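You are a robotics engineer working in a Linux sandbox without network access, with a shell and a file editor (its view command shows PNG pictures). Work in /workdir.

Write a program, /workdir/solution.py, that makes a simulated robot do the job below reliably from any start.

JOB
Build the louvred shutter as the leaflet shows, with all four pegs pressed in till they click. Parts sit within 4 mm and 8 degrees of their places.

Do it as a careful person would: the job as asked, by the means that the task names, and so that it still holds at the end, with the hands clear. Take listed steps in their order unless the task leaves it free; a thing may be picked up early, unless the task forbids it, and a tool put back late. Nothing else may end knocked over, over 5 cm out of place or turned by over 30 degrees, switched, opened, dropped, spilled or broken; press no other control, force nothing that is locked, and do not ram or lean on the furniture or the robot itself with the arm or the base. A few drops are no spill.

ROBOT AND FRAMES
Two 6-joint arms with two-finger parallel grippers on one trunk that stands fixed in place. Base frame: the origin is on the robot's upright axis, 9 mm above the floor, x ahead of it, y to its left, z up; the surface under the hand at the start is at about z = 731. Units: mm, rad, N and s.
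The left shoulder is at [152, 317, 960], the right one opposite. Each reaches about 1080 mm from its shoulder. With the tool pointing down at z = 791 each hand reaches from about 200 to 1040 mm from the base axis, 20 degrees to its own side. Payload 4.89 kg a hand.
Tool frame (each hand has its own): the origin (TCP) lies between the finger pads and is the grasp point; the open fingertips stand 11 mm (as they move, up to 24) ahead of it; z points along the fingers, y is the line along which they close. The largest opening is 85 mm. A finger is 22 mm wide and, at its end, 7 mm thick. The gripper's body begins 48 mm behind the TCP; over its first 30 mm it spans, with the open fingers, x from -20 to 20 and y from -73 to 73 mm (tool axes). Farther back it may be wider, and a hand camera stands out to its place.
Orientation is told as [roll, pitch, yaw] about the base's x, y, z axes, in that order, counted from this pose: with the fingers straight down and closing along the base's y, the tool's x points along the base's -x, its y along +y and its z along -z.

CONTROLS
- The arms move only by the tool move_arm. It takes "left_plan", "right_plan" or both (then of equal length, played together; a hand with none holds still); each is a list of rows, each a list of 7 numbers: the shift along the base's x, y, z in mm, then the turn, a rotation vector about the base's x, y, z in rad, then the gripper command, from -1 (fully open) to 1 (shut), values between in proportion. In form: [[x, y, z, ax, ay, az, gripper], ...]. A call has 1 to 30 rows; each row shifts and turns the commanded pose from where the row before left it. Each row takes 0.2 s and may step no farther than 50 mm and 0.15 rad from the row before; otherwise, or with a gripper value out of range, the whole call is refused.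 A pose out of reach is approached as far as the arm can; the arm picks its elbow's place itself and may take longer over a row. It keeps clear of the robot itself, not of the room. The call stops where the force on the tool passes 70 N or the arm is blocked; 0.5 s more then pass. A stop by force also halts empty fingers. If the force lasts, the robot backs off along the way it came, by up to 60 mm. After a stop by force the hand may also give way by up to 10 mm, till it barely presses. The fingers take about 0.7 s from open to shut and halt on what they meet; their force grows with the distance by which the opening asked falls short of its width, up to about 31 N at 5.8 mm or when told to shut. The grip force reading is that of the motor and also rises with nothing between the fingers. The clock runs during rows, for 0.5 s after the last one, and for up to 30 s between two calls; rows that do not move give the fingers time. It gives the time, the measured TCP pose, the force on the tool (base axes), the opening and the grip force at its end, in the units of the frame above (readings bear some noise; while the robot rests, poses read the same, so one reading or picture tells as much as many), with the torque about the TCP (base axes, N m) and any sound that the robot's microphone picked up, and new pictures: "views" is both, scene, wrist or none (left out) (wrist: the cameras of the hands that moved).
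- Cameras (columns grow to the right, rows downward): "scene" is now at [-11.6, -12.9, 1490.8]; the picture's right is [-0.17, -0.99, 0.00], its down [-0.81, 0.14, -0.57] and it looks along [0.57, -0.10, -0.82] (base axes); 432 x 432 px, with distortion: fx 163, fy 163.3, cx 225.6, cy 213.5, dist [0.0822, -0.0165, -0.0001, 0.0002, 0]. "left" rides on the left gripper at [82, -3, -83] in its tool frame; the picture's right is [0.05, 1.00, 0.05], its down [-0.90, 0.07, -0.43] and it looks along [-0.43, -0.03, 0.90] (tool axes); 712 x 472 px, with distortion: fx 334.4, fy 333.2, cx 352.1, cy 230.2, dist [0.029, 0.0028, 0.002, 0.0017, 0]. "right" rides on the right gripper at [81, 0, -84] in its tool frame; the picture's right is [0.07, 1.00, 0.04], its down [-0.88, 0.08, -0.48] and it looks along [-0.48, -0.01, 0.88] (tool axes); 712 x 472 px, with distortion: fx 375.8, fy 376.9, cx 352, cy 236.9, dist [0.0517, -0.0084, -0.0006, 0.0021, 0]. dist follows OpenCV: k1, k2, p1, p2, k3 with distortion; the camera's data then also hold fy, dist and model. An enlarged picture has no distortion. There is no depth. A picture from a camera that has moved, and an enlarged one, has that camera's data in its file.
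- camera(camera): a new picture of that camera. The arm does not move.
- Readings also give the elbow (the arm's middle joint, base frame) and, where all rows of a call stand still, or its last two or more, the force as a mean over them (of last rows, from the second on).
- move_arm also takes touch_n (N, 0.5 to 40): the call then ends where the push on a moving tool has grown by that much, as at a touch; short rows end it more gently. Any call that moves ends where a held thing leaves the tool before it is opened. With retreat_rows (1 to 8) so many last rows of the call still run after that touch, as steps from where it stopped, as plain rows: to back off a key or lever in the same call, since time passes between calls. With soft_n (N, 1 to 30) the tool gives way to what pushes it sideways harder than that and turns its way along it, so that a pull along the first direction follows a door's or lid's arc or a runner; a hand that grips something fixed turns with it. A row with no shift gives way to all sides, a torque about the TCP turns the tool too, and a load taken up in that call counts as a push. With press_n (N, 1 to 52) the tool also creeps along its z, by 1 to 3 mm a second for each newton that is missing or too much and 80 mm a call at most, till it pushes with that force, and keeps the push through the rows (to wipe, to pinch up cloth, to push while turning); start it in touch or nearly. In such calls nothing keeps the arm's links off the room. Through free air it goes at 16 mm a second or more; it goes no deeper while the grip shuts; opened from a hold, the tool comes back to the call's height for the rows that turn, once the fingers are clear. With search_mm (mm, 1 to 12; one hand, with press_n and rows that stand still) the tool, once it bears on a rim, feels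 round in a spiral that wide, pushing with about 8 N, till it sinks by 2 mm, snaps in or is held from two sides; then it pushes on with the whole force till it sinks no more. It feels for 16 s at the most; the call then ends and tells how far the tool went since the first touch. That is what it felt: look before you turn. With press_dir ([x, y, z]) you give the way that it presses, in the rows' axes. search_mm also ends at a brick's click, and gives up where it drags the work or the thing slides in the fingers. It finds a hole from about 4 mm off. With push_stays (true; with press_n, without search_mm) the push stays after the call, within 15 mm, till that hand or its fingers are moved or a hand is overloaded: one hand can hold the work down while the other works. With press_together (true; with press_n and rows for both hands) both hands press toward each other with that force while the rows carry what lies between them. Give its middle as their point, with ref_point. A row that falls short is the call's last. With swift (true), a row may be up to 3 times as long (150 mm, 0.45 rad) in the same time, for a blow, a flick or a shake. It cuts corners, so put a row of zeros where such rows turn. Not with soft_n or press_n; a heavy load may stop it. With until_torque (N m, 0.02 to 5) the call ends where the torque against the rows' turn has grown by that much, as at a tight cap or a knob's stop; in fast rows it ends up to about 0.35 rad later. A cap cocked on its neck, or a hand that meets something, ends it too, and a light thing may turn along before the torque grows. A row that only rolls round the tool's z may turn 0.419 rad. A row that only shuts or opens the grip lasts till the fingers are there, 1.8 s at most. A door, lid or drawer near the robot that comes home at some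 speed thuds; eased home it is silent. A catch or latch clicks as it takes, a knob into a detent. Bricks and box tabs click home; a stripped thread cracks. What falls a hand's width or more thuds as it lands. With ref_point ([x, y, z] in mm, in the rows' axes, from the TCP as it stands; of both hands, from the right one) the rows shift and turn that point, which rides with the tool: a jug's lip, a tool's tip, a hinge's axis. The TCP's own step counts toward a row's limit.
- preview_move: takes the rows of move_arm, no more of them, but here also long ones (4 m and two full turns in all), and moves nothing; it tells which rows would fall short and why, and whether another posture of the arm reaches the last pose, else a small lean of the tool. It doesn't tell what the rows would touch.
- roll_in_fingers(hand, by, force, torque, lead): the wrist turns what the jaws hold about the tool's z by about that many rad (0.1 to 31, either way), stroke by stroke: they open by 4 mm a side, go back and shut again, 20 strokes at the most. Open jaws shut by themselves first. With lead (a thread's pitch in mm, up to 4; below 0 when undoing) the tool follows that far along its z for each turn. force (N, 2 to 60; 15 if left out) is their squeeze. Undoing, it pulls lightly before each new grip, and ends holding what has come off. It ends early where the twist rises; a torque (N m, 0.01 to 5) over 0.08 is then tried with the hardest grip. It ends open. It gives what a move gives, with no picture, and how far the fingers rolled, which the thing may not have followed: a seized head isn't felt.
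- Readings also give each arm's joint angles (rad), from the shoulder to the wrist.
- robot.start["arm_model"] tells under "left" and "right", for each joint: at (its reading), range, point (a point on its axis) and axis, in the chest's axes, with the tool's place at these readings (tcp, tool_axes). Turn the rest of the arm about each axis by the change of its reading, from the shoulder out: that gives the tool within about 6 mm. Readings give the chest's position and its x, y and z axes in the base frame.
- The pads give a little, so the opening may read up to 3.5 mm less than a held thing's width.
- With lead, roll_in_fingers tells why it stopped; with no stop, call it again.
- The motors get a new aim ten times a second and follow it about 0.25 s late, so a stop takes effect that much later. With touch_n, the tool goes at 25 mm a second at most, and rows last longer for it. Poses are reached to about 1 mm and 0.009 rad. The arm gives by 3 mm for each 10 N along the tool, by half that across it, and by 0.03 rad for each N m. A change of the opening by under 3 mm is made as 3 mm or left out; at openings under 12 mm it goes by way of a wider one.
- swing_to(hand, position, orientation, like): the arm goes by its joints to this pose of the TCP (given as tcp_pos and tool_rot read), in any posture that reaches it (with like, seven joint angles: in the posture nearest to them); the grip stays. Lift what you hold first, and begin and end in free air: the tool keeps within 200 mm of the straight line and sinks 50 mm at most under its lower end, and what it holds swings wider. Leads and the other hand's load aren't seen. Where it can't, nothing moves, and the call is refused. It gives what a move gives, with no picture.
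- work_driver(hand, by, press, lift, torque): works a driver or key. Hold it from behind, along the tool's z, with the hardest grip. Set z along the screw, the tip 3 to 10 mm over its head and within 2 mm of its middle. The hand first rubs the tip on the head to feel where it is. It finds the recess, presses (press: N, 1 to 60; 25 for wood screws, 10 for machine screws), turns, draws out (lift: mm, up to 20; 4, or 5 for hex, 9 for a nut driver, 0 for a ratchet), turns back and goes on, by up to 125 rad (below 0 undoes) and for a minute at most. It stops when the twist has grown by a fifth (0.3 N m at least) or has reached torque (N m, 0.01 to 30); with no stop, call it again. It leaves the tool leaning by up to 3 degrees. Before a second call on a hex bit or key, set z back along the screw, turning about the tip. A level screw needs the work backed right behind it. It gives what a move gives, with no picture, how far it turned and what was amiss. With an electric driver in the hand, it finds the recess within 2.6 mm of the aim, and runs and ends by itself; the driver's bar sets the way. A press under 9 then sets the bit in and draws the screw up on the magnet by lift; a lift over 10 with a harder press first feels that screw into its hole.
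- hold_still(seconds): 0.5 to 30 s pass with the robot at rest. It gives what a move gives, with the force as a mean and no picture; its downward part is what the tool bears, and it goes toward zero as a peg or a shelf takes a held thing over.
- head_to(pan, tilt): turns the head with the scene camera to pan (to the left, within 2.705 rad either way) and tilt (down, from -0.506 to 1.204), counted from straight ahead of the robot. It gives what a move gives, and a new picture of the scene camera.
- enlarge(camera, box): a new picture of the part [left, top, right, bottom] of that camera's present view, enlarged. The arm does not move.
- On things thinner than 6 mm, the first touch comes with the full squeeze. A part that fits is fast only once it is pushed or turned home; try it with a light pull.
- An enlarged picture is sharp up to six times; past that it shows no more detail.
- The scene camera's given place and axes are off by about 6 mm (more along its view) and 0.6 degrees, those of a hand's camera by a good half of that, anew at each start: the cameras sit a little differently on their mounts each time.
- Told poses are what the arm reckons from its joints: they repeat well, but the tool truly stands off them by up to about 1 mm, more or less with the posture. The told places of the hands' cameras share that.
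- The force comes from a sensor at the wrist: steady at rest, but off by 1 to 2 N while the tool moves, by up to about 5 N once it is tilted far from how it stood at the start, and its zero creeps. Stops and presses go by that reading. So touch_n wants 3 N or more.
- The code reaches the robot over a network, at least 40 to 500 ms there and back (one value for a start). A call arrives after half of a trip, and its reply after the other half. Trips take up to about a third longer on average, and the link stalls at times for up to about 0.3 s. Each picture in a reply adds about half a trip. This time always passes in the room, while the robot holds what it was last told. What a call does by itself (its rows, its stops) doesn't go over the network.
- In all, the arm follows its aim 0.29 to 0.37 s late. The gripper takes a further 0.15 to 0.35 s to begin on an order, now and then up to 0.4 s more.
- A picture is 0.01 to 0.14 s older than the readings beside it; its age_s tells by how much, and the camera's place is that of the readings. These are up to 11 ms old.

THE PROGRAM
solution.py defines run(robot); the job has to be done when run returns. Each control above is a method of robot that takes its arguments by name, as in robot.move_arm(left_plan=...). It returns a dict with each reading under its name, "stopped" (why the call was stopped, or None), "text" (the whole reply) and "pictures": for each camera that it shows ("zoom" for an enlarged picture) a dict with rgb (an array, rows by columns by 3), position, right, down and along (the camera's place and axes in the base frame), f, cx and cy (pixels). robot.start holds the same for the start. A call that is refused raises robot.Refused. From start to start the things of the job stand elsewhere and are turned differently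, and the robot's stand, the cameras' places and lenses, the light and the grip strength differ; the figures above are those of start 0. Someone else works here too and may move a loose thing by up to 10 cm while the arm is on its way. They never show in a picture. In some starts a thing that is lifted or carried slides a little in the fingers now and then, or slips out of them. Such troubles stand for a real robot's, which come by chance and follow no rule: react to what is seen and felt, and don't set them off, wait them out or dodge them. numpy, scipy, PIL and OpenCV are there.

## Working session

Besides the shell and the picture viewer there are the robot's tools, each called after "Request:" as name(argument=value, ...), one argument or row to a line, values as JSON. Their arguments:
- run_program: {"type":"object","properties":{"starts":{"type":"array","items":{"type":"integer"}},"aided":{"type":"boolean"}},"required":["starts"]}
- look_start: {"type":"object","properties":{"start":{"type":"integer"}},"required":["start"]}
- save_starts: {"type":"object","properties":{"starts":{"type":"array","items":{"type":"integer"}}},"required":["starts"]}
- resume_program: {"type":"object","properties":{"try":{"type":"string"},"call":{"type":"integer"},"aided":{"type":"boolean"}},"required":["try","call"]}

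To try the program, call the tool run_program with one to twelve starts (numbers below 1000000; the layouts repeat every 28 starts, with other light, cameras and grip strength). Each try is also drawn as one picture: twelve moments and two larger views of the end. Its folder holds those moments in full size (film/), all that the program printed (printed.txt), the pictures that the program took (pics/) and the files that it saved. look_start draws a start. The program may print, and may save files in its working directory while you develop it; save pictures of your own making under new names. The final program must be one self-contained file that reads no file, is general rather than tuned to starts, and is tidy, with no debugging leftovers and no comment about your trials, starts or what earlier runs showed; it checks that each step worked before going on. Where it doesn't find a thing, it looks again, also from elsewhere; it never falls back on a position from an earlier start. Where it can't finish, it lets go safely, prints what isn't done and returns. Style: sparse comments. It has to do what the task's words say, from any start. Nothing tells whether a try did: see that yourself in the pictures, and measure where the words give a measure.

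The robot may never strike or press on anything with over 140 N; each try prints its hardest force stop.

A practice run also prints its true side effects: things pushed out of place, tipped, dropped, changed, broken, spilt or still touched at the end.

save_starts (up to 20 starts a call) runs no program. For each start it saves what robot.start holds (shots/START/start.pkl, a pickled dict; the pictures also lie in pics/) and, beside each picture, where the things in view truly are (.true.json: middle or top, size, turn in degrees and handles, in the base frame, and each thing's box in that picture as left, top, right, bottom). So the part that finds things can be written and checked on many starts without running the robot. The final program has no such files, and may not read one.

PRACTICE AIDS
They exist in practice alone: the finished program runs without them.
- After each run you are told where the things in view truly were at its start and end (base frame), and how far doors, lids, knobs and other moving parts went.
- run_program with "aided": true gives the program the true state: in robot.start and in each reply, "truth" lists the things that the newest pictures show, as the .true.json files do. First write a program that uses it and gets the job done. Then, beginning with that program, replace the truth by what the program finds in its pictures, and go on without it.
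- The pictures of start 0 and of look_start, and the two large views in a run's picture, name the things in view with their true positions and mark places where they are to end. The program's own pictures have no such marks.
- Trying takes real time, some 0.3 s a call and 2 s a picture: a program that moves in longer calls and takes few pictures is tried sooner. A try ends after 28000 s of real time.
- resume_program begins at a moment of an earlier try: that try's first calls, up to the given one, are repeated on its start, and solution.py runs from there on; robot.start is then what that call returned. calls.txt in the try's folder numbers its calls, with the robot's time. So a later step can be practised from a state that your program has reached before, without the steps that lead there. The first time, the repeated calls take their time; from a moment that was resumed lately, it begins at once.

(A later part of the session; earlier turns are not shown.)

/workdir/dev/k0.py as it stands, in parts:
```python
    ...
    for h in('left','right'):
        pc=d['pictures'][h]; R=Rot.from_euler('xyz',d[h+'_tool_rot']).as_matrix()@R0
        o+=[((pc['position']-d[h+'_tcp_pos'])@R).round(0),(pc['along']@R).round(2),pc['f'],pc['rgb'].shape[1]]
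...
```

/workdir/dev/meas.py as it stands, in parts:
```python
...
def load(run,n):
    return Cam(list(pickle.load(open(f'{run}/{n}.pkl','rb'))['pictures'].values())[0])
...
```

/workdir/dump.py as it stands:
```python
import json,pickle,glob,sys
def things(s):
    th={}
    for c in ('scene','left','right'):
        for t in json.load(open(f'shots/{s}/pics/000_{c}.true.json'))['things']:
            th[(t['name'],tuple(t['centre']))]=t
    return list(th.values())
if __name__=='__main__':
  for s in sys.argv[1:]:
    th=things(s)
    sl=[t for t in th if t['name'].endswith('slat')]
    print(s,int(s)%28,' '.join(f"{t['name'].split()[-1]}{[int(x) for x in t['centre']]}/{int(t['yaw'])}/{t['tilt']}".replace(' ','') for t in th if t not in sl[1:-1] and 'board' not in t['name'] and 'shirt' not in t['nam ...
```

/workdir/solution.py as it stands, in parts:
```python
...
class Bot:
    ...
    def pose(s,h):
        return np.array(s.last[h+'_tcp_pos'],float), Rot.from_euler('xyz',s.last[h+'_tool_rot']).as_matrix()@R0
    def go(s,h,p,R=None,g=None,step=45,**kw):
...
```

```bash
cd /workdir
mkdir -p src && cat > src/10_geometry.py <<'E'
"""Builds the louvred shutter: eight slats, two cover strips, four pegs."""
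import itertools

import cv2
import numpy as np
from scipy import ndimage
from scipy.optimize import least_squares
from scipy.spatial.transform import Rotation

X, Y, Z = np.eye(3)


class Setback(Exception):
    """A step did not work and may be tried again."""


class GiveUp(Exception):
    """The job cannot be finished."""


# ---------------------------------------------------------------- geometry

def unit(v):
    v = np.asarray(v, float)
    return v / np.maximum(np.linalg.norm(v, axis=-1, keepdims=True), 1e-9)


def shift(v):
    v = np.asarray(v, float)
    T = np.tile(np.eye(4), v.shape[:-1] + (1, 1))
    T[..., :3, 3] = v
    return T


def turn(axis, angle=1.0):
    v = np.asarray(angle, float)[..., None] * np.asarray(axis, float)
    T = np.tile(np.eye(4), v.shape[:-1] + (1, 1))
    T[..., :3, :3] = Rotation.from_rotvec(v.reshape(-1, 3)).as_matrix().reshape(v.shape + (3,))
    return T


def flat_pose(position, yaw):
    return shift(position) @ turn(Z, yaw)


def axes_pose(position, x, z):
    """A pose with the given z axis and its x axis as near to x as can be."""
    z = unit(z)
    y = unit(np.cross(z, x))
    T = shift(position)
    T[:3, :3] = np.stack([np.cross(y, z), y, z], 1)
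    return T


def inv(T):
    return np.linalg.inv(T)


def place(T, points):
    points = np.asarray(points, float)
    if points.ndim == 1:
        return T[..., :3, :3] @ points + T[..., :3, 3]
    return points @ np.swapaxes(T[..., :3, :3], -1, -2) + T[..., None, :3, 3]


def at(T):
    return T[..., :3, 3]


def heading(v):
    return np.arctan2(v[..., 1], v[..., 0])


def length(v):
    return np.linalg.norm(v, axis=-1)


def step_between(A, B):
    """Shift and rotation vector, in base axes, that lead from pose A to pose B."""
    return at(B) - at(A), Rotation.from_matrix(B[..., :3, :3] @ np.swapaxes(A[..., :3, :3], -1, -2)).as_rotvec()


def stepped(T, move, rotation):
    """T shifted, and turned about its own origin, in base axes."""
    return shift(at(T) + move) @ turn(rotation) @ shift(-at(T)) @ T


def nudged(T, d):
    return T @ shift(d[:3]) @ turn(d[3:6])


def grid(*ranges):
    return np.array(list(itertools.product(*ranges)), float)


class Box:
    def __init__(self, pose, half):
        self.pose, self.half = pose, np.asarray(half, float)

    @classmethod
    def between(cls, a, b):
        a, b = np.array(a, float), np.array(b, float)
        return cls(shift((a + b) / 2), abs(b - a) / 2)

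    def moved(self, T):
        return Box(T @ self.pose, self.half)

    def local(self, points):
        return (points - at(self.pose)) @ self.pose[:3, :3]

    def corners(self):
        return place(self.pose, grid((-1, 1), (-1, 1), (-1, 1)) * self.half)

    def distance(self, points):
        d = abs(self.local(points)) - self.half
        return length(np.maximum(d, 0)) + np.minimum(d.max(-1), 0)

    def hides(self, points, eye, grow=-0.2):
        a = self.local(points)
        d = self.local(eye) - a
        d[abs(d) < 1e-9] = 1e-9
        t0, t1 = (-self.half - grow - a) / d, (self.half + grow - a) / d
        return np.maximum(np.minimum(t0, t1).max(-1), 0) < np.minimum(np.maximum(t0, t1).min(-1), 1)


def clearance(points, radii, boxes):
    """Least gap between spheres (the last axis but one lists them) and boxes."""
    gap = np.full(points.shape[:-2], 200.0)
    for box in boxes:
        gap = np.minimum(gap, (box.distance(points) - radii).min(-1))
    return gap


E
cat > src/20_kinematics.py <<'E'
# -------------------------------------------------------------- kinematics

DOWN = np.diag([-1.0, 1.0, -1.0, 1.0])
UPPER_ARM, FOREARM, SIDE_STEP, WRIST, TOOL = 425.4, 391.9, 134.1, 100.0, 242.3
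STRETCH = UPPER_ARM + FOREARM - 8
ROLL_LIMIT = 3.0
WIDEST = 85.2


def fingertip(opening):
    """How far the fingertips stand ahead of the TCP."""
    return np.interp(opening, (0, 21, 43, 64, 85), (24.2, 24.3, 22.3, 18.0, 11.0))


def hand_spheres(opening):
    w, t = opening / 2, fingertip(opening)
    rows = [(x, w + y, t - z, 1) for x in (-10, -5, 0, 5, 10) for y in (1, 6.5) for z in (1, 6, 12, 22, 36)
            if z == 1 or abs(x) != 5]
    rows += [(x, w + y, t - z, 4) for x in (-4, 4) for y, z in ((9.5, 21), (10.5, 30), (14, 39))]
    rows += [(x, w + 25.5, t - 51, 7) for x in (-9, 0, 9)]
    knuckle = np.interp(opening, (0, 85), (55, 63)), np.interp(opening, (0, 85), (-63, -87))
    rows += [(x, *knuckle, 9) for x in (-11, 11)]
    rows += [(x, (knuckle[0] + w + 25.5) / 2, (knuckle[1] + t - 51) / 2, 8) for x in (-11, 11)]
    rows += [(x, y, z, 8) for x in (-13, 13) for y, z in ((w + 8, t - 46), (14, -54))]
    rows += [(x, -y, z, r) for x, y, z, r in rows]
    rows += [(0, 0, -100, 40), (0, 0, -135, 43), (0, 0, -175, 45)]
    rows += [(84, -14, -92, 22), (84, 14, -92, 22), (58, 0, -118, 22)]
    rows = np.array(rows, float)
    return rows[:, :3], rows[:, 3]


def hand_boxes(opening):
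    """The gripper's outline, for telling what it hides."""
    w, t = opening / 2, fingertip(opening)
    boxes = [Box.between((-20, -66, -95), (20, 66, -48)), Box.between((-38, -42, -300), (38, 42, -78))]
    for s in (-1, 1):
        boxes += [Box.between((-11, s * w, t - 38), (11, s * (w + 7.5), t)),
                  Box.between((-8, s * (w + 6), t - 40), (8, s * (w + 16), t - 14)),
                  Box.between((-19, s * (w + 1), -60), (19, s * (w + 33), t - 37)),
                  Box.between((-19, s * 14, -70), (19, s * min(w + 52, 74), t - 54))]
    return boxes


class Linkage:
    """One arm's geometry.

    A posture is (pan, wrist distance, TCP height, pitch, lean, roll).
    """

    def __init__(self, side, shoulder):
        self.side, self.shoulder = side, np.asarray(shoulder, float)

    def posture(self, T):
        wrist = at(T) - TOOL * T[..., :3, 2] - self.shoulder
        out = np.sqrt(np.maximum(length(wrist[..., :2]) ** 2 - SIDE_STEP ** 2, 1))
        pan = heading(wrist) + self.side * np.arctan2(SIDE_STEP, out)
        M = turn(Z, -pan) @ T @ DOWN
        pitch = np.arctan2(M[..., 0, 2], M[..., 2, 2])
        lean = np.arcsin(np.clip(-M[..., 1, 2], -1, 1))
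        roll = np.arctan2(M[..., 1, 0], M[..., 1, 1])
        return np.stack([pan, out - WRIST * np.cos(pitch), T[..., 2, 3], pitch, lean, roll], -1)

    def wrist_height(self, u):
        pitch, lean = u[..., 3], u[..., 4]
        return u[..., 2] + TOOL * np.cos(pitch) * np.cos(lean) + WRIST * np.sin(pitch) - self.shoulder[2]

    def in_plane(self, u, out, inward, up):
        c, s = np.cos(u[..., 0]), np.sin(u[..., 0])
        return self.shoulder + np.stack([out * c + self.side * inward * s, out * s - self.side * inward * c, up], -1)

    def pose(self, u):
        T = turn(Z, u[..., 0]) @ turn(Y, u[..., 3]) @ turn(X, u[..., 4]) @ turn(Z, u[..., 5]) @ DOWN
        wrist = self.in_plane(u, u[..., 1] + WRIST * np.cos(u[..., 3]), SIDE_STEP,
                              self.wrist_height(u) - WRIST * np.sin(u[..., 3]))
        T[..., :3, 3] = wrist + TOOL * T[..., :3, 2]
        return T

    def spare_reach(self, T):
        """Reach left over in mm; below zero where the arm cannot take the pose."""
        u = self.posture(T)
        spare = STRETCH - np.hypot(u[..., 1], self.wrist_height(u))
        easy = (abs(u[..., 5]) < ROLL_LIMIT) & (abs(u[..., 4]) < 1.2) & (abs(u[..., 3]) < 1.45) & (u[..., 1] > 230)
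        return np.where(easy, spare, -100.0)

    def sweep(self, a, b, count):
        u = np.linspace(a, b, count)
        farthest = np.sqrt(np.maximum((STRETCH + 4) ** 2 - self.wrist_height(u) ** 2, 1))
        u[1:-1, 1] = np.minimum(u[:, 1], farthest)[1:-1]
        return self.pose(u)

    def spheres(self, T):
        u = self.posture(T)
        out, up = u[..., 1], self.wrist_height(u)
        d = np.minimum(np.hypot(out, up), UPPER_ARM + FOREARM)
        raised = np.arctan2(up, out) + np.arccos(np.clip((d * d + UPPER_ARM ** 2 - FOREARM ** 2) / (2 * d * UPPER_ARM), -1, 1))
        elbow_out, elbow_up = UPPER_ARM * np.cos(raised), UPPER_ARM * np.sin(raised)
        balls = [(at(T) - back * T[..., :3, 2], 54) for back in (215, 262)]
        balls += [(self.in_plane(u, out + k * np.cos(u[..., 3]), SIDE_STEP, up - k * np.sin(u[..., 3])), 54) for k in (-20, 40)]
        balls += [(self.in_plane(u, out, inward, up), 54) for inward in (70, -10)]
        for k in np.linspace(0, 0.85, 6):
            balls += [(self.in_plane(u, elbow_out + k * (out - elbow_out), 7, elbow_up + k * (up - elbow_up)), 70 - 25 * k),
                      (self.in_plane(u, (1 - k) * elbow_out, 138, (1 - k) * elbow_up), 75)]
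        return np.stack([b[0] for b in balls], -2), np.array([b[1] for b in balls], float)


E
cat > dev/feas.py <<'E'
import sys; sys.path.insert(0,'/workdir')
import os; os.chdir('/workdir')
for f in ('10_geometry','20_kinematics'): exec(open(f'src/{f}.py').read())
from dump import things
L={'L':Linkage(1,(60,420,960)),'R':Linkage(-1,(60,-420,960))}
FB=[Box.between((s*136,-120,0),(s*160,120,46)) for s in(-1,1)]+[Box.between((-136,s*76,0),(136,s*120,42)) for s in(-1,1)]+[Box.between((-136,s*116.5,0),(136,s*120,46)) for s in(-1,1)]
g=grid((0,np.pi),np.radians(np.arange(-60,61,10)),(-50,-25,0,25,50))
G=shift(np.c_[g[:,2],0*g[:,2],5+0*g[:,2]+6*abs(np.sin(g[:,1]))])@turn(Y,g[:,1])@turn(Z,g[:,0])@DOWN@shift((0,0,-24.2))
hp,hr=hand_spheres(9)
for s in range(28):
    th=things(s); fr=[t for t in th if 'frame' in t['name']][0]; sl=[t for t in th if t['name']=='teal slat']
    F=flat_pose(np.array(fr['centre'])-[0,0,23],np.radians(fr['yaw']))
    boxes=[b.moved(F) for b in FB]
    out=[]
    for h,l in L.items():
        a='';okp=[]
        for k in range(8):
            S=F@shift((-105+30*k,0,23.3))@turn(Y,np.radians(35))
            T=S@shift((0,0,22))@G
            ok=(l.spare_reach(T)>0)&(l.spare_reach(S@shift((0,0,58))@G)>0)&(clearance(place(T,hp),hr,boxes)>0.5)
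            okp.append(ok); a+=str(int(round(np.degrees(abs(g[ok,1]).min())/10))) if ok.any() else '-'
        b='';c=np.zeros((8,8),bool)
        for j,t in enumerate(sl):
            ok=False
            for fl in(0,np.pi):
                S=flat_pose(t['centre'],np.radians(t['yaw']+90)+fl)
                ok=ok|((l.spare_reach(S@G)>0)&(l.spare_reach(shift((0,0,50))@S@G)>0))
            b+=str(int(round(np.degrees(abs(g[ok,1]).min())/10))) if ok.any() else '-'
            c[:,j]=[(ok&o).any() for o in okp]
        out+=[h,'slots',a,'pick',b,'both',''.join(map(str,c.sum(1)))]
    print(f'{s:2d} {int(fr["yaw"]):4d}',*out)
E
python3 dev/feas.py
```

```text
 0 -104 L slots 00123344 pick 00000000 both 88888888 R slots 00000000 pick --432100 both 66666666
 1  -79 L slots 00012234 pick 00000000 both 88888888 R slots -------- pick -------- both 00000000
 2  -99 L slots 3345566- pick 24------ both 22222220 R slots 00000000 pick 00000000 both 88888888
 3  -79 L slots 00000000 pick 00001235 both 88888888 R slots 00000000 pick 00000001 both 88888888
 4 -109 L slots -------- pick 00000000 both 00000000 R slots 00000000 pick 21000000 both 88888888
 5  -86 L slots 12234455 pick 00000000 both 88888888 R slots 00000000 pick ---32100 both 55555555
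 6  -72 L slots 11233445 pick 00000000 both 88888888 R slots 00000000 pick -4332211 both 77777777
 7 -169 L slots 00000000 pick 00000000 both 88888888 R slots 00000000 pick --432111 both 54556666
 8  -92 L slots 345566-- pick 00000000 both 88888800 R slots 00000000 pick 42210000 both 88888888
 9 -104 L slots 445566-- pick 00000000 both 88888800 R slots 00000000 pick -----421 both 23333333
10  -84 L slots 12234455 pick 00000000 both 88888888 R slots 00000000 pick ---53221 both 44555555
11   94 L slots 00000000 pick 00000000 both 88888888 R slots 00122344 pick ---44332 both 55555555
12 -105 L slots 01233455 pick 00000000 both 88888888 R slots 00000000 pick ------42 both 11112222
13   20 L slots 11233445 pick 00000000 both 88888888 R slots 22334556 pick --432110 both 66666666
14  -72 L slots 344556-- pick 00000000 both 88888800 R slots 00000012 pick -5322110 both 55455667
15  -87 L slots 00000112 pick ---53210 both 55555555 R slots 00000000 pick --100000 both 66666666
16 -162 L slots 00000000 pick 2334---- both 32234444 R slots 00000000 pick 00000000 both 88888888
17  106 L slots 00000000 pick 21100000 both 88888888 R slots -------- pick ---00000 both 00000000
18  -11 L slots 334556-- pick 00000000 both 88888800 R slots 00012233 pick ----4210 both 44444444
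19  -95 L slots 2344566- pick 00000000 both 88888880 R slots 00000000 pick ----5322 both 33334444
20   15 L slots 00001223 pick 00000000 both 88888888 R slots 23344566 pick ---43322 both 55555555
21  -82 L slots 2334556- pick 00000000 both 88888880 R slots 00000000 pick ---43210 both 44444455
22  -96 L slots 11234455 pick 00000000 both 88888888 R slots 00000000 pick ---53210 both 45555555
23  -92 L slots 23344566 pick 00000000 both 88888888 R slots 00000000 pick -4321100 both 77777777
24  -79 L slots 00112334 pick 00000000 both 88888888 R slots 00000000 pick --532211 both 55556666
25  -88 L slots 334556-- pick 00000000 both 88888800 R slots 00000000 pick 54322211 both 66788888
26  -98 L slots 23345566 pick 00000000 both 88888888 R slots 00000000 pick -----421 both 22223333
27  -83 L slots 00122344 pick 001234-- both 66666666 R slots 00000000 pick 00000000 both 88888888
```

```bash
cd /workdir && df -h . | tail -1
cat > src/30_views.py <<'E'
# ---------------------------------------------------------------- pictures

class View:
    """A picture with its camera's data."""

    def __init__(self, picture):
        self.image = np.asarray(picture["rgb"], np.float32)
        u, _, v = np.linalg.svd(np.stack([picture[k] for k in ("right", "down", "along")], 1))
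        self.told = shift(picture["position"])
        self.told[:3, :3] = u @ v
        self.pose = self.told
        self.focal = np.array([picture["f"], picture.get("fy", picture["f"])], float)
        self.centre = np.array([picture["cx"], picture["cy"]], float)
        self.dist = np.array(picture.get("dist", np.zeros(5)), float)
        self.size = np.array(self.image.shape[1::-1])
        self.blinds = []

    def bend(self, xy):
        k1, k2, p1, p2 = self.dist[:4]
        x, y = xy[..., 0], xy[..., 1]
        r = np.minimum(x * x + y * y, 3.0)
        gain = 1 + k1 * r + k2 * r * r
        return np.stack([x * gain + 2 * p1 * x * y + p2 * (r + 2 * x * x),
                         y * gain + p1 * (r + 2 * y * y) + 2 * p2 * x * y], -1)

    def depth(self, points):
        return (points - at(self.pose)) @ self.pose[:3, 2]

    def project(self, points, pose=None):
        pose = self.pose if pose is None else pose
        q = (points - at(pose)) @ pose[:3, :3]
        xy = q[..., :2] / np.maximum(q[..., 2:], 1)
        return (self.bend(np.clip(xy, -5, 5)) if self.dist.any() else xy) * self.focal + self.centre

    def ray(self, pixels):
        bent = (np.asarray(pixels, float) - self.centre) / self.focal
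        xy = bent
        for _ in range(6):
            xy = xy + bent - self.bend(xy)
        return unit(np.concatenate([xy, np.ones_like(xy[..., :1])], -1) @ self.pose[:3, :3].T)

    def on_level(self, pixels, z):
        d = self.ray(pixels)
        return at(self.pose) + d * ((z - self.pose[2, 3]) / np.minimum(d[..., 2], -1e-3))[..., None]

    def pixel_mm(self, point):
        return max(self.depth(point), 20) / self.focal[0]

    def inside(self, pixels, margin=2):
        return ((pixels >= margin) & (pixels <= self.size - 1 - margin)).all(-1)

    def sees(self, points, others=()):
        seen = self.inside(self.project(points)) & (self.depth(points) > 20)
        for box in self.blinds:
            seen &= ~box.hides(points, at(self.pose), 1.5)
        for box in others:
            seen &= ~box.hides(points, at(self.pose))
        return seen

    def sample(self, pixels, image=None):
        image = self.image if image is None else image
        flat = np.asarray(pixels, np.float32).reshape(-1, 2)
        padded = np.concatenate([flat, np.zeros((1024 - len(flat) % 1024, 2), np.float32)]).reshape(-1, 1024, 2)
        values = cv2.remap(image, padded, None, cv2.INTER_LINEAR, borderMode=cv2.BORDER_REPLICATE)
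        return values.reshape((-1,) + image.shape[2:])[:len(flat)].reshape(np.shape(pixels)[:-1] + image.shape[2:])


E
cat > dev/collect.py <<'E'
import pickle
class Col:
    def __init__(s,robot):
        s.r=robot; s.last=robot.start; s.meta=[]; s.truth={}; s.boxes=[]
        s.L={'left':Linkage(1,(60,420,960)),'right':Linkage(-1,(60,-420,960))}
        s.v0={k:View(p) for k,p in robot.start['pictures'].items()}
        s.mount={h:inv(s.T(h))@s.v0[h].pose for h in s.L}
        s.note(robot.start)
    def note(s,rep):
        for t in rep.get('truth',[]):
            l=s.truth.setdefault(t['name'].split()[-1] if 'board' not in t['name'] else t['name'],[])
            if not any(length(np.subtract(t['centre'],o['centre']))<5 for o in l): l.append(t)
    def T(s,h):
        T=shift(s.last[h+'_tcp_pos']); T[:3,:3]=Rotation.from_euler('xyz',s.last[h+'_tool_rot']).as_matrix(); return T@DOWN
    def play(s,h,Ts,g=-1):
        Ts=np.concatenate([s.T(h)[None],Ts]); d,r=step_between(Ts[:-1],Ts[1:]); rows=np.c_[d,r,np.full(len(d),g)].tolist()
        for k in range(0,len(rows),30):
            s.last=s.r.move_arm(**{h+'_plan':rows[k:k+30]})
            if s.last['stopped']: print(s.last['stopped'])
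    def go(s,h,T):
        l=s.L[h]; a,b=l.posture(s.T(h)),l.posture(T); n=2
        while True:
            Ts=l.sweep(a,b,n); d,r=step_between(Ts[:-1],Ts[1:])
            if length(d).max()<48 and length(r).max()<.145: break
            n+=1
        s.play(h,Ts[1:])
    def keep(s,rep,label):
        s.note(rep)
        for k,p in rep['pictures'].items():
            s.meta.append(dict(label=label,cam=k,truth=rep.get('truth'),T={h:s.T(h) for h in s.L}))
        return View(p)
    def aim(s,h,target,dist,pitch=None,lean=None,roll=None):
        l=s.L[h]; u=l.posture(s.T(h))
        g=grid(np.arange(-.9,.7,.15),np.arange(-.6,.7,.15),np.arange(-2.8,2.9,.4))
        pan=l.posture(shift(target)@DOWN)[0]
        T=turn(Z,pan)@turn(Y,g[:,0])@turn(X,g[:,1])@turn(Z,g[:,2])@DOWN
        M=s.mount[h]; d=M[:3,:3]@unit([0,-.12,1])
        T[:,:3,3]=target-place(T,at(M)+dist*d)
        down=np.arccos(-(T[:,:3,:3]@d)[:,2])
        cost=down+.05*abs(g[:,2]-u[5]) if roll is None else length(g-[pitch,lean,roll])
        hp,hr=hand_spheres(85); ap,ar=l.spheres(T)
        ok=(l.spare_reach(T)>5)&(clearance(place(T,hp),hr,s.boxes)>25)&(clearance(ap,ar,s.boxes)>30)
        if not ok.any(): print('no view',h,target); return False
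        s.go(h,T[np.argmin(cost+100*~ok)]); return True
    def zoom(s,h,P,half,label):
        v=s.v0[h]; C=s.T(h)@s.mount[h]; uv=v.project(P,C); r=half*v.focal[0]/length(P-at(C))
        s.keep(s.r.enlarge(camera=h,box=[float(x) for x in(uv[0]-1.5*r,uv[1]-r,uv[0]+1.5*r,uv[1]+r)]),label)
def run(robot):
    c=Col(robot)
    park={h:shift((380,l.side*600,1030))@turn(Z,l.side*.7)@DOWN for h,l in c.L.items()}
    for h in c.L: c.go(h,park[h])
    v=c.keep(robot.head_to(pan=robot.start['head pan, tilt'][0],tilt=0.76),'wide')
    def tile(x,y,w,label):
        a=v.centre+v.focal*[x-w,y-w]; b=v.centre+v.focal*[x+w,y+w]
        c.keep(robot.enlarge(camera='scene',box=[*map(float,a),*map(float,b)]),label)
    for x in(-.63,-.21,.21,.63): tile(x,0,.25,'tile')
    tile(0,-.18,.4,'leaf')
    fr=c.truth['frame'][0]; fc=np.array(fr['centre']); tz=fc[2]-23
    c.boxes=[Box.between((0,-2000,0),(2000,2000,tz+50))]
    if 'leaflet' in c.truth: lf=c.truth['leaflet'][0]; Lp=flat_pose(lf['centre'],np.radians(lf['yaw']))
    else: Lp=flat_pose(fc+[0,0,110]+290*unit(fc*[1,1,0]),heading(fc)-np.pi/2)
    c.boxes.append(Box(Lp@shift((0,-28,0))@turn(X,-.47),(230,10,155)))
    for h,l in c.L.items():
        for p,t,r in((-.1,0,0),(-.5,.3,.3),(-.2,-.3,1.6),(0,.2,-1.6),(-.3,0,-2.7)):
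            if c.aim(h,fc+[0,0,19],320,p,t,r): c.keep(robot.camera(camera=h),'cal')
        near=lambda P:min(c.L,key=lambda k:length((P-c.L[k].shoulder)[:2]))==h
        for kind in('slat','strip'):
            P=np.mean([t['centre'] for t in c.truth[kind]],0)
            if near(P):
                if c.aim(h,P,340): c.keep(robot.camera(camera=h),kind)
                if c.aim(h,P,250,-.2,0,0): c.keep(robot.camera(camera=h),kind+'2')
        for t in c.truth['peg']:
            P=np.array(t['centre'])
            if near(P) and t['tilt']>2:
                if c.aim(h,P,230): c.zoom(h,P,55,'peg '+h)
                if c.aim(h,P,230,-.3,0,0): c.zoom(h,P,55,'peg2 '+h)
        T=c.T(h)@shift((5,7,-20))@turn((.05,.1,.1)); c.go(h,T); errs=[]
        for k in range(4):
            errs.append(np.concatenate(step_between(c.T(h),T))); c.play(h,T[None])
        c.meta[-1].setdefault('errs',[]).append(errs)
        c.go(h,shift((0,0,60))@c.T(h)) if l.spare_reach(shift((0,0,60))@c.T(h))>0 else None
        c.go(h,park[h])
    pickle.dump((c.meta,c.truth),open('meta.pkl','wb'))
    print({k:len(v) for k,v in c.truth.items() if len(v)!={'slat':8,'peg':4,'strip':2}.get(k,1) and 'shirt' not in k},'leaflet' in c.truth)
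    robot.head_to(pan=2.5,tilt=0)
E
cat src/10_geometry.py src/20_kinematics.py src/30_views.py dev/collect.py > solution.py
```

```text
/dev/vda        252G  1.7G   80G   3% /
```

Request:
run_program(
  starts=[125,130],
  aided=true,
)

```text
start 125: the program ran to its end; ended at 99 s after 63 calls; force stops 0; side effects: none; picture: runs/008_start125/film.png
truly, at the start (base frame, mm): white shutter frame middle [833.0, 24.0, 772.0], turned 20.0 degrees; teal slat middle [700.0, 473.0, 779.0], turned 102.0 degrees; teal slat middle [707.0, 437.0, 779.0], turned -78.0 degrees; teal slat middle [715.0, 402.0, 779.0], turned 102.0 degrees; teal slat middle [722.0, 367.0, 779.0], turned 102.0 degrees; teal slat middle [729.0, 331.0, 779.0], turned 102.0 degrees; teal slat middle [736.0, 296.0, 779.0], turned 102.0 degrees; teal slat middle [744.0, 261.0, 779.0], turned 102.0 degrees; teal slat middle [751.0, 226.0, 779.0], turned 102.0 degrees; white cover strip middle [836.0, -166.0, 773.0], turned -168.0 degrees; white cover strip middle [847.0, -233.0, 773.0], turned 13.0 degrees; wooden peg middle [985.0, -332.0, 757.0], turned 45.0 degrees; wooden peg middle [849.0, -277.0, 780.0], turned -89.0 degrees; wooden peg middle [918.0, -275.0, 780.0], turned -70.0 degrees; wooden peg middle [726.0, -352.0, 757.0], turned 32.0 degrees; slat board middle [726.0, 349.0, 761.0], turned -78.0 degrees
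truly, at the end (base frame, mm): white shutter frame middle [833.0, 24.0, 772.0], turned 20.0 degrees; teal slat middle [700.0, 473.0, 779.0], turned 102.0 degrees; teal slat middle [707.0, 437.0, 779.0], turned -78.0 degrees; teal slat middle [715.0, 402.0, 779.0], turned 102.0 degrees; teal slat middle [722.0, 367.0, 779.0], turned 102.0 degrees; teal slat middle [729.0, 331.0, 779.0], turned 102.0 degrees; teal slat middle [736.0, 296.0, 779.0], turned 102.0 degrees; teal slat middle [744.0, 261.0, 779.0], turned 102.0 degrees; teal slat middle [751.0, 226.0, 779.0], turned 102.0 degrees; white cover strip middle [847.0, -233.0, 773.0], turned 13.0 degrees; wooden peg middle [726.0, -352.0, 757.0], turned 32.0 degrees; folded red t-shirt middle [627.0, 756.0, 759.0], turned -79.0 degrees
{} True

start 130: the program ran to its end; ended at 99 s after 59 calls; force stops 0; side effects: none; picture: runs/008_start130/film.png
truly, at the start (base frame, mm): white shutter frame middle [806.0, -168.0, 771.0], turned -11.0 degrees; teal slat middle [930.0, 303.0, 778.0], turned 72.0 degrees; teal slat middle [919.0, 269.0, 778.0], turned 72.0 degrees; teal slat middle [908.0, 234.0, 778.0], turned 72.0 degrees; teal slat middle [897.0, 200.0, 778.0], turned 72.0 degrees; teal slat middle [886.0, 166.0, 778.0], turned 72.0 degrees; teal slat middle [875.0, 132.0, 778.0], turned 72.0 degrees; teal slat middle [864.0, 97.0, 778.0], turned 72.0 degrees; teal slat middle [853.0, 63.0, 778.0], turned 72.0 degrees; white cover strip middle [770.0, -386.0, 772.0], turned 170.0 degrees; white cover strip middle [765.0, -441.0, 772.0], turned 170.0 degrees; wooden peg middle [579.0, -411.0, 756.0], turned -56.0 degrees; wooden peg middle [724.0, -497.0, 779.0], turned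 -6.0 degrees; wooden peg middle [783.0, -508.0, 779.0], turned -33.0 degrees; wooden peg middle [644.0, -467.0, 766.0], turned -25.0 degrees; peg board middle [763.0, -449.0, 766.0], turned -100.0 degrees
truly, at the end (base frame, mm): white shutter frame middle [806.0, -168.0, 771.0], turned -11.0 degrees; teal slat middle [930.0, 303.0, 778.0], turned 72.0 degrees; teal slat middle [919.0, 269.0, 778.0], turned 72.0 degrees; teal slat middle [908.0, 234.0, 778.0], turned 72.0 degrees; teal slat middle [897.0, 200.0, 778.0], turned 72.0 degrees; teal slat middle [886.0, 166.0, 778.0], turned 72.0 degrees; teal slat middle [875.0, 132.0, 778.0], turned 72.0 degrees; teal slat middle [864.0, 97.0, 778.0], turned 72.0 degrees; teal slat middle [853.0, 63.0, 778.0], turned 72.0 degrees; white cover strip middle [770.0, -386.0, 772.0], turned 170.0 degrees; white cover strip middle [765.0, -441.0, 772.0], turned 170.0 degrees; wooden peg middle [579.0, -411.0, 756.0], turned -56.0 degrees; wooden peg middle [724.0, -497.0, 779.0], turned -6.0 degrees; wooden peg middle [783.0, -508.0, 779.0], turned -33.0 degrees; wooden peg middle [644.0, -467.0, 766.0], turned -25.0 degrees
{} True
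```

```bash
cd /workdir; ls runs; du -sh runs/007*; python3 -c "
import pickle,numpy as np,glob
np.set_printoptions(precision=2,suppress=True)
for f in glob.glob('runs/007*/meta.pkl'):
    m,t=pickle.load(open(f,'rb')); print(len(m),t.get('leaflet'))
    for e in m:
        for r in e.get('errs',[]): print(np.array(r)*[1,1,1,1000,1000,1000])
"
```

```text
002_start1
004_start0
005_start0
005_start11
005_start2
005_start7
006_start0
008_start125
008_start130du: cannot access 'runs/007*': No such file or directory
```

```bash
cd /workdir
python3 -c "
import pickle,numpy as np,glob
np.set_printoptions(precision=2,suppress=True)
for f in glob.glob('runs/008*/meta.pkl'):
    m,t=pickle.load(open(f,'rb')); print(len(m),t.get('leaflet'))
    for e in m:
        for r in e.get('errs',[]): print(np.array(r)*[1,1,1,1000,1000,1000])
"
```

```text
26 [{'name': 'shutter leaflet', 'centre': [1114.0, 149.0, 882.0], 'size': [420.0, 193.0, 265.0], 'yaw': -83.0, 'tilt': 0, 'foot_top_z': [749.0, 1014.0]}]
[[ 0.17  0.36 -0.07  1.02  3.74  2.33]
 [ 0.27 -0.84  0.03  1.    0.74  2.33]
 [ 0.07  0.56 -0.27  1.    0.74  2.33]
 [-0.63 -0.64  0.73  1.99 -7.25 -6.63]]
[[ 0.02 -0.75 -0.11 -0.34 -2.3  -1.63]
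 [-0.08  0.55 -0.21  0.11  4.75 -1.83]
 [-0.08  0.35  0.59  1.19 -4.65 -3.23]
 [ 0.02 -0.75 -0.41  0.13  4.75  7.17]]
24 [{'name': 'shutter leaflet', 'centre': [1108.0, -163.0, 881.0], 'size': [420.0, 193.0, 265.0], 'yaw': -104.0, 'tilt': 0, 'foot_top_z': [748.0, 1013.0]}]
[[ 0.26  0.64  0.57  2.7  -1.54 -1.3 ]
 [ 0.06 -0.26 -0.53 -6.51 -1.48 -1.82]
 [ 0.06 -0.16  0.37  2.7  -1.54 -1.3 ]
 [ 0.06 -0.26  0.37  2.7  -1.54 -1.3 ]]
[[-0.13 -0.79  0.1   1.54  0.51  2.96]
 [-0.03  0.31 -0.   -0.26  1.3   0.55]
 [-0.03  0.21 -0.   -0.26  1.3   0.55]
 [-0.03  0.21 -0.   -0.26  1.3   0.55]]
```

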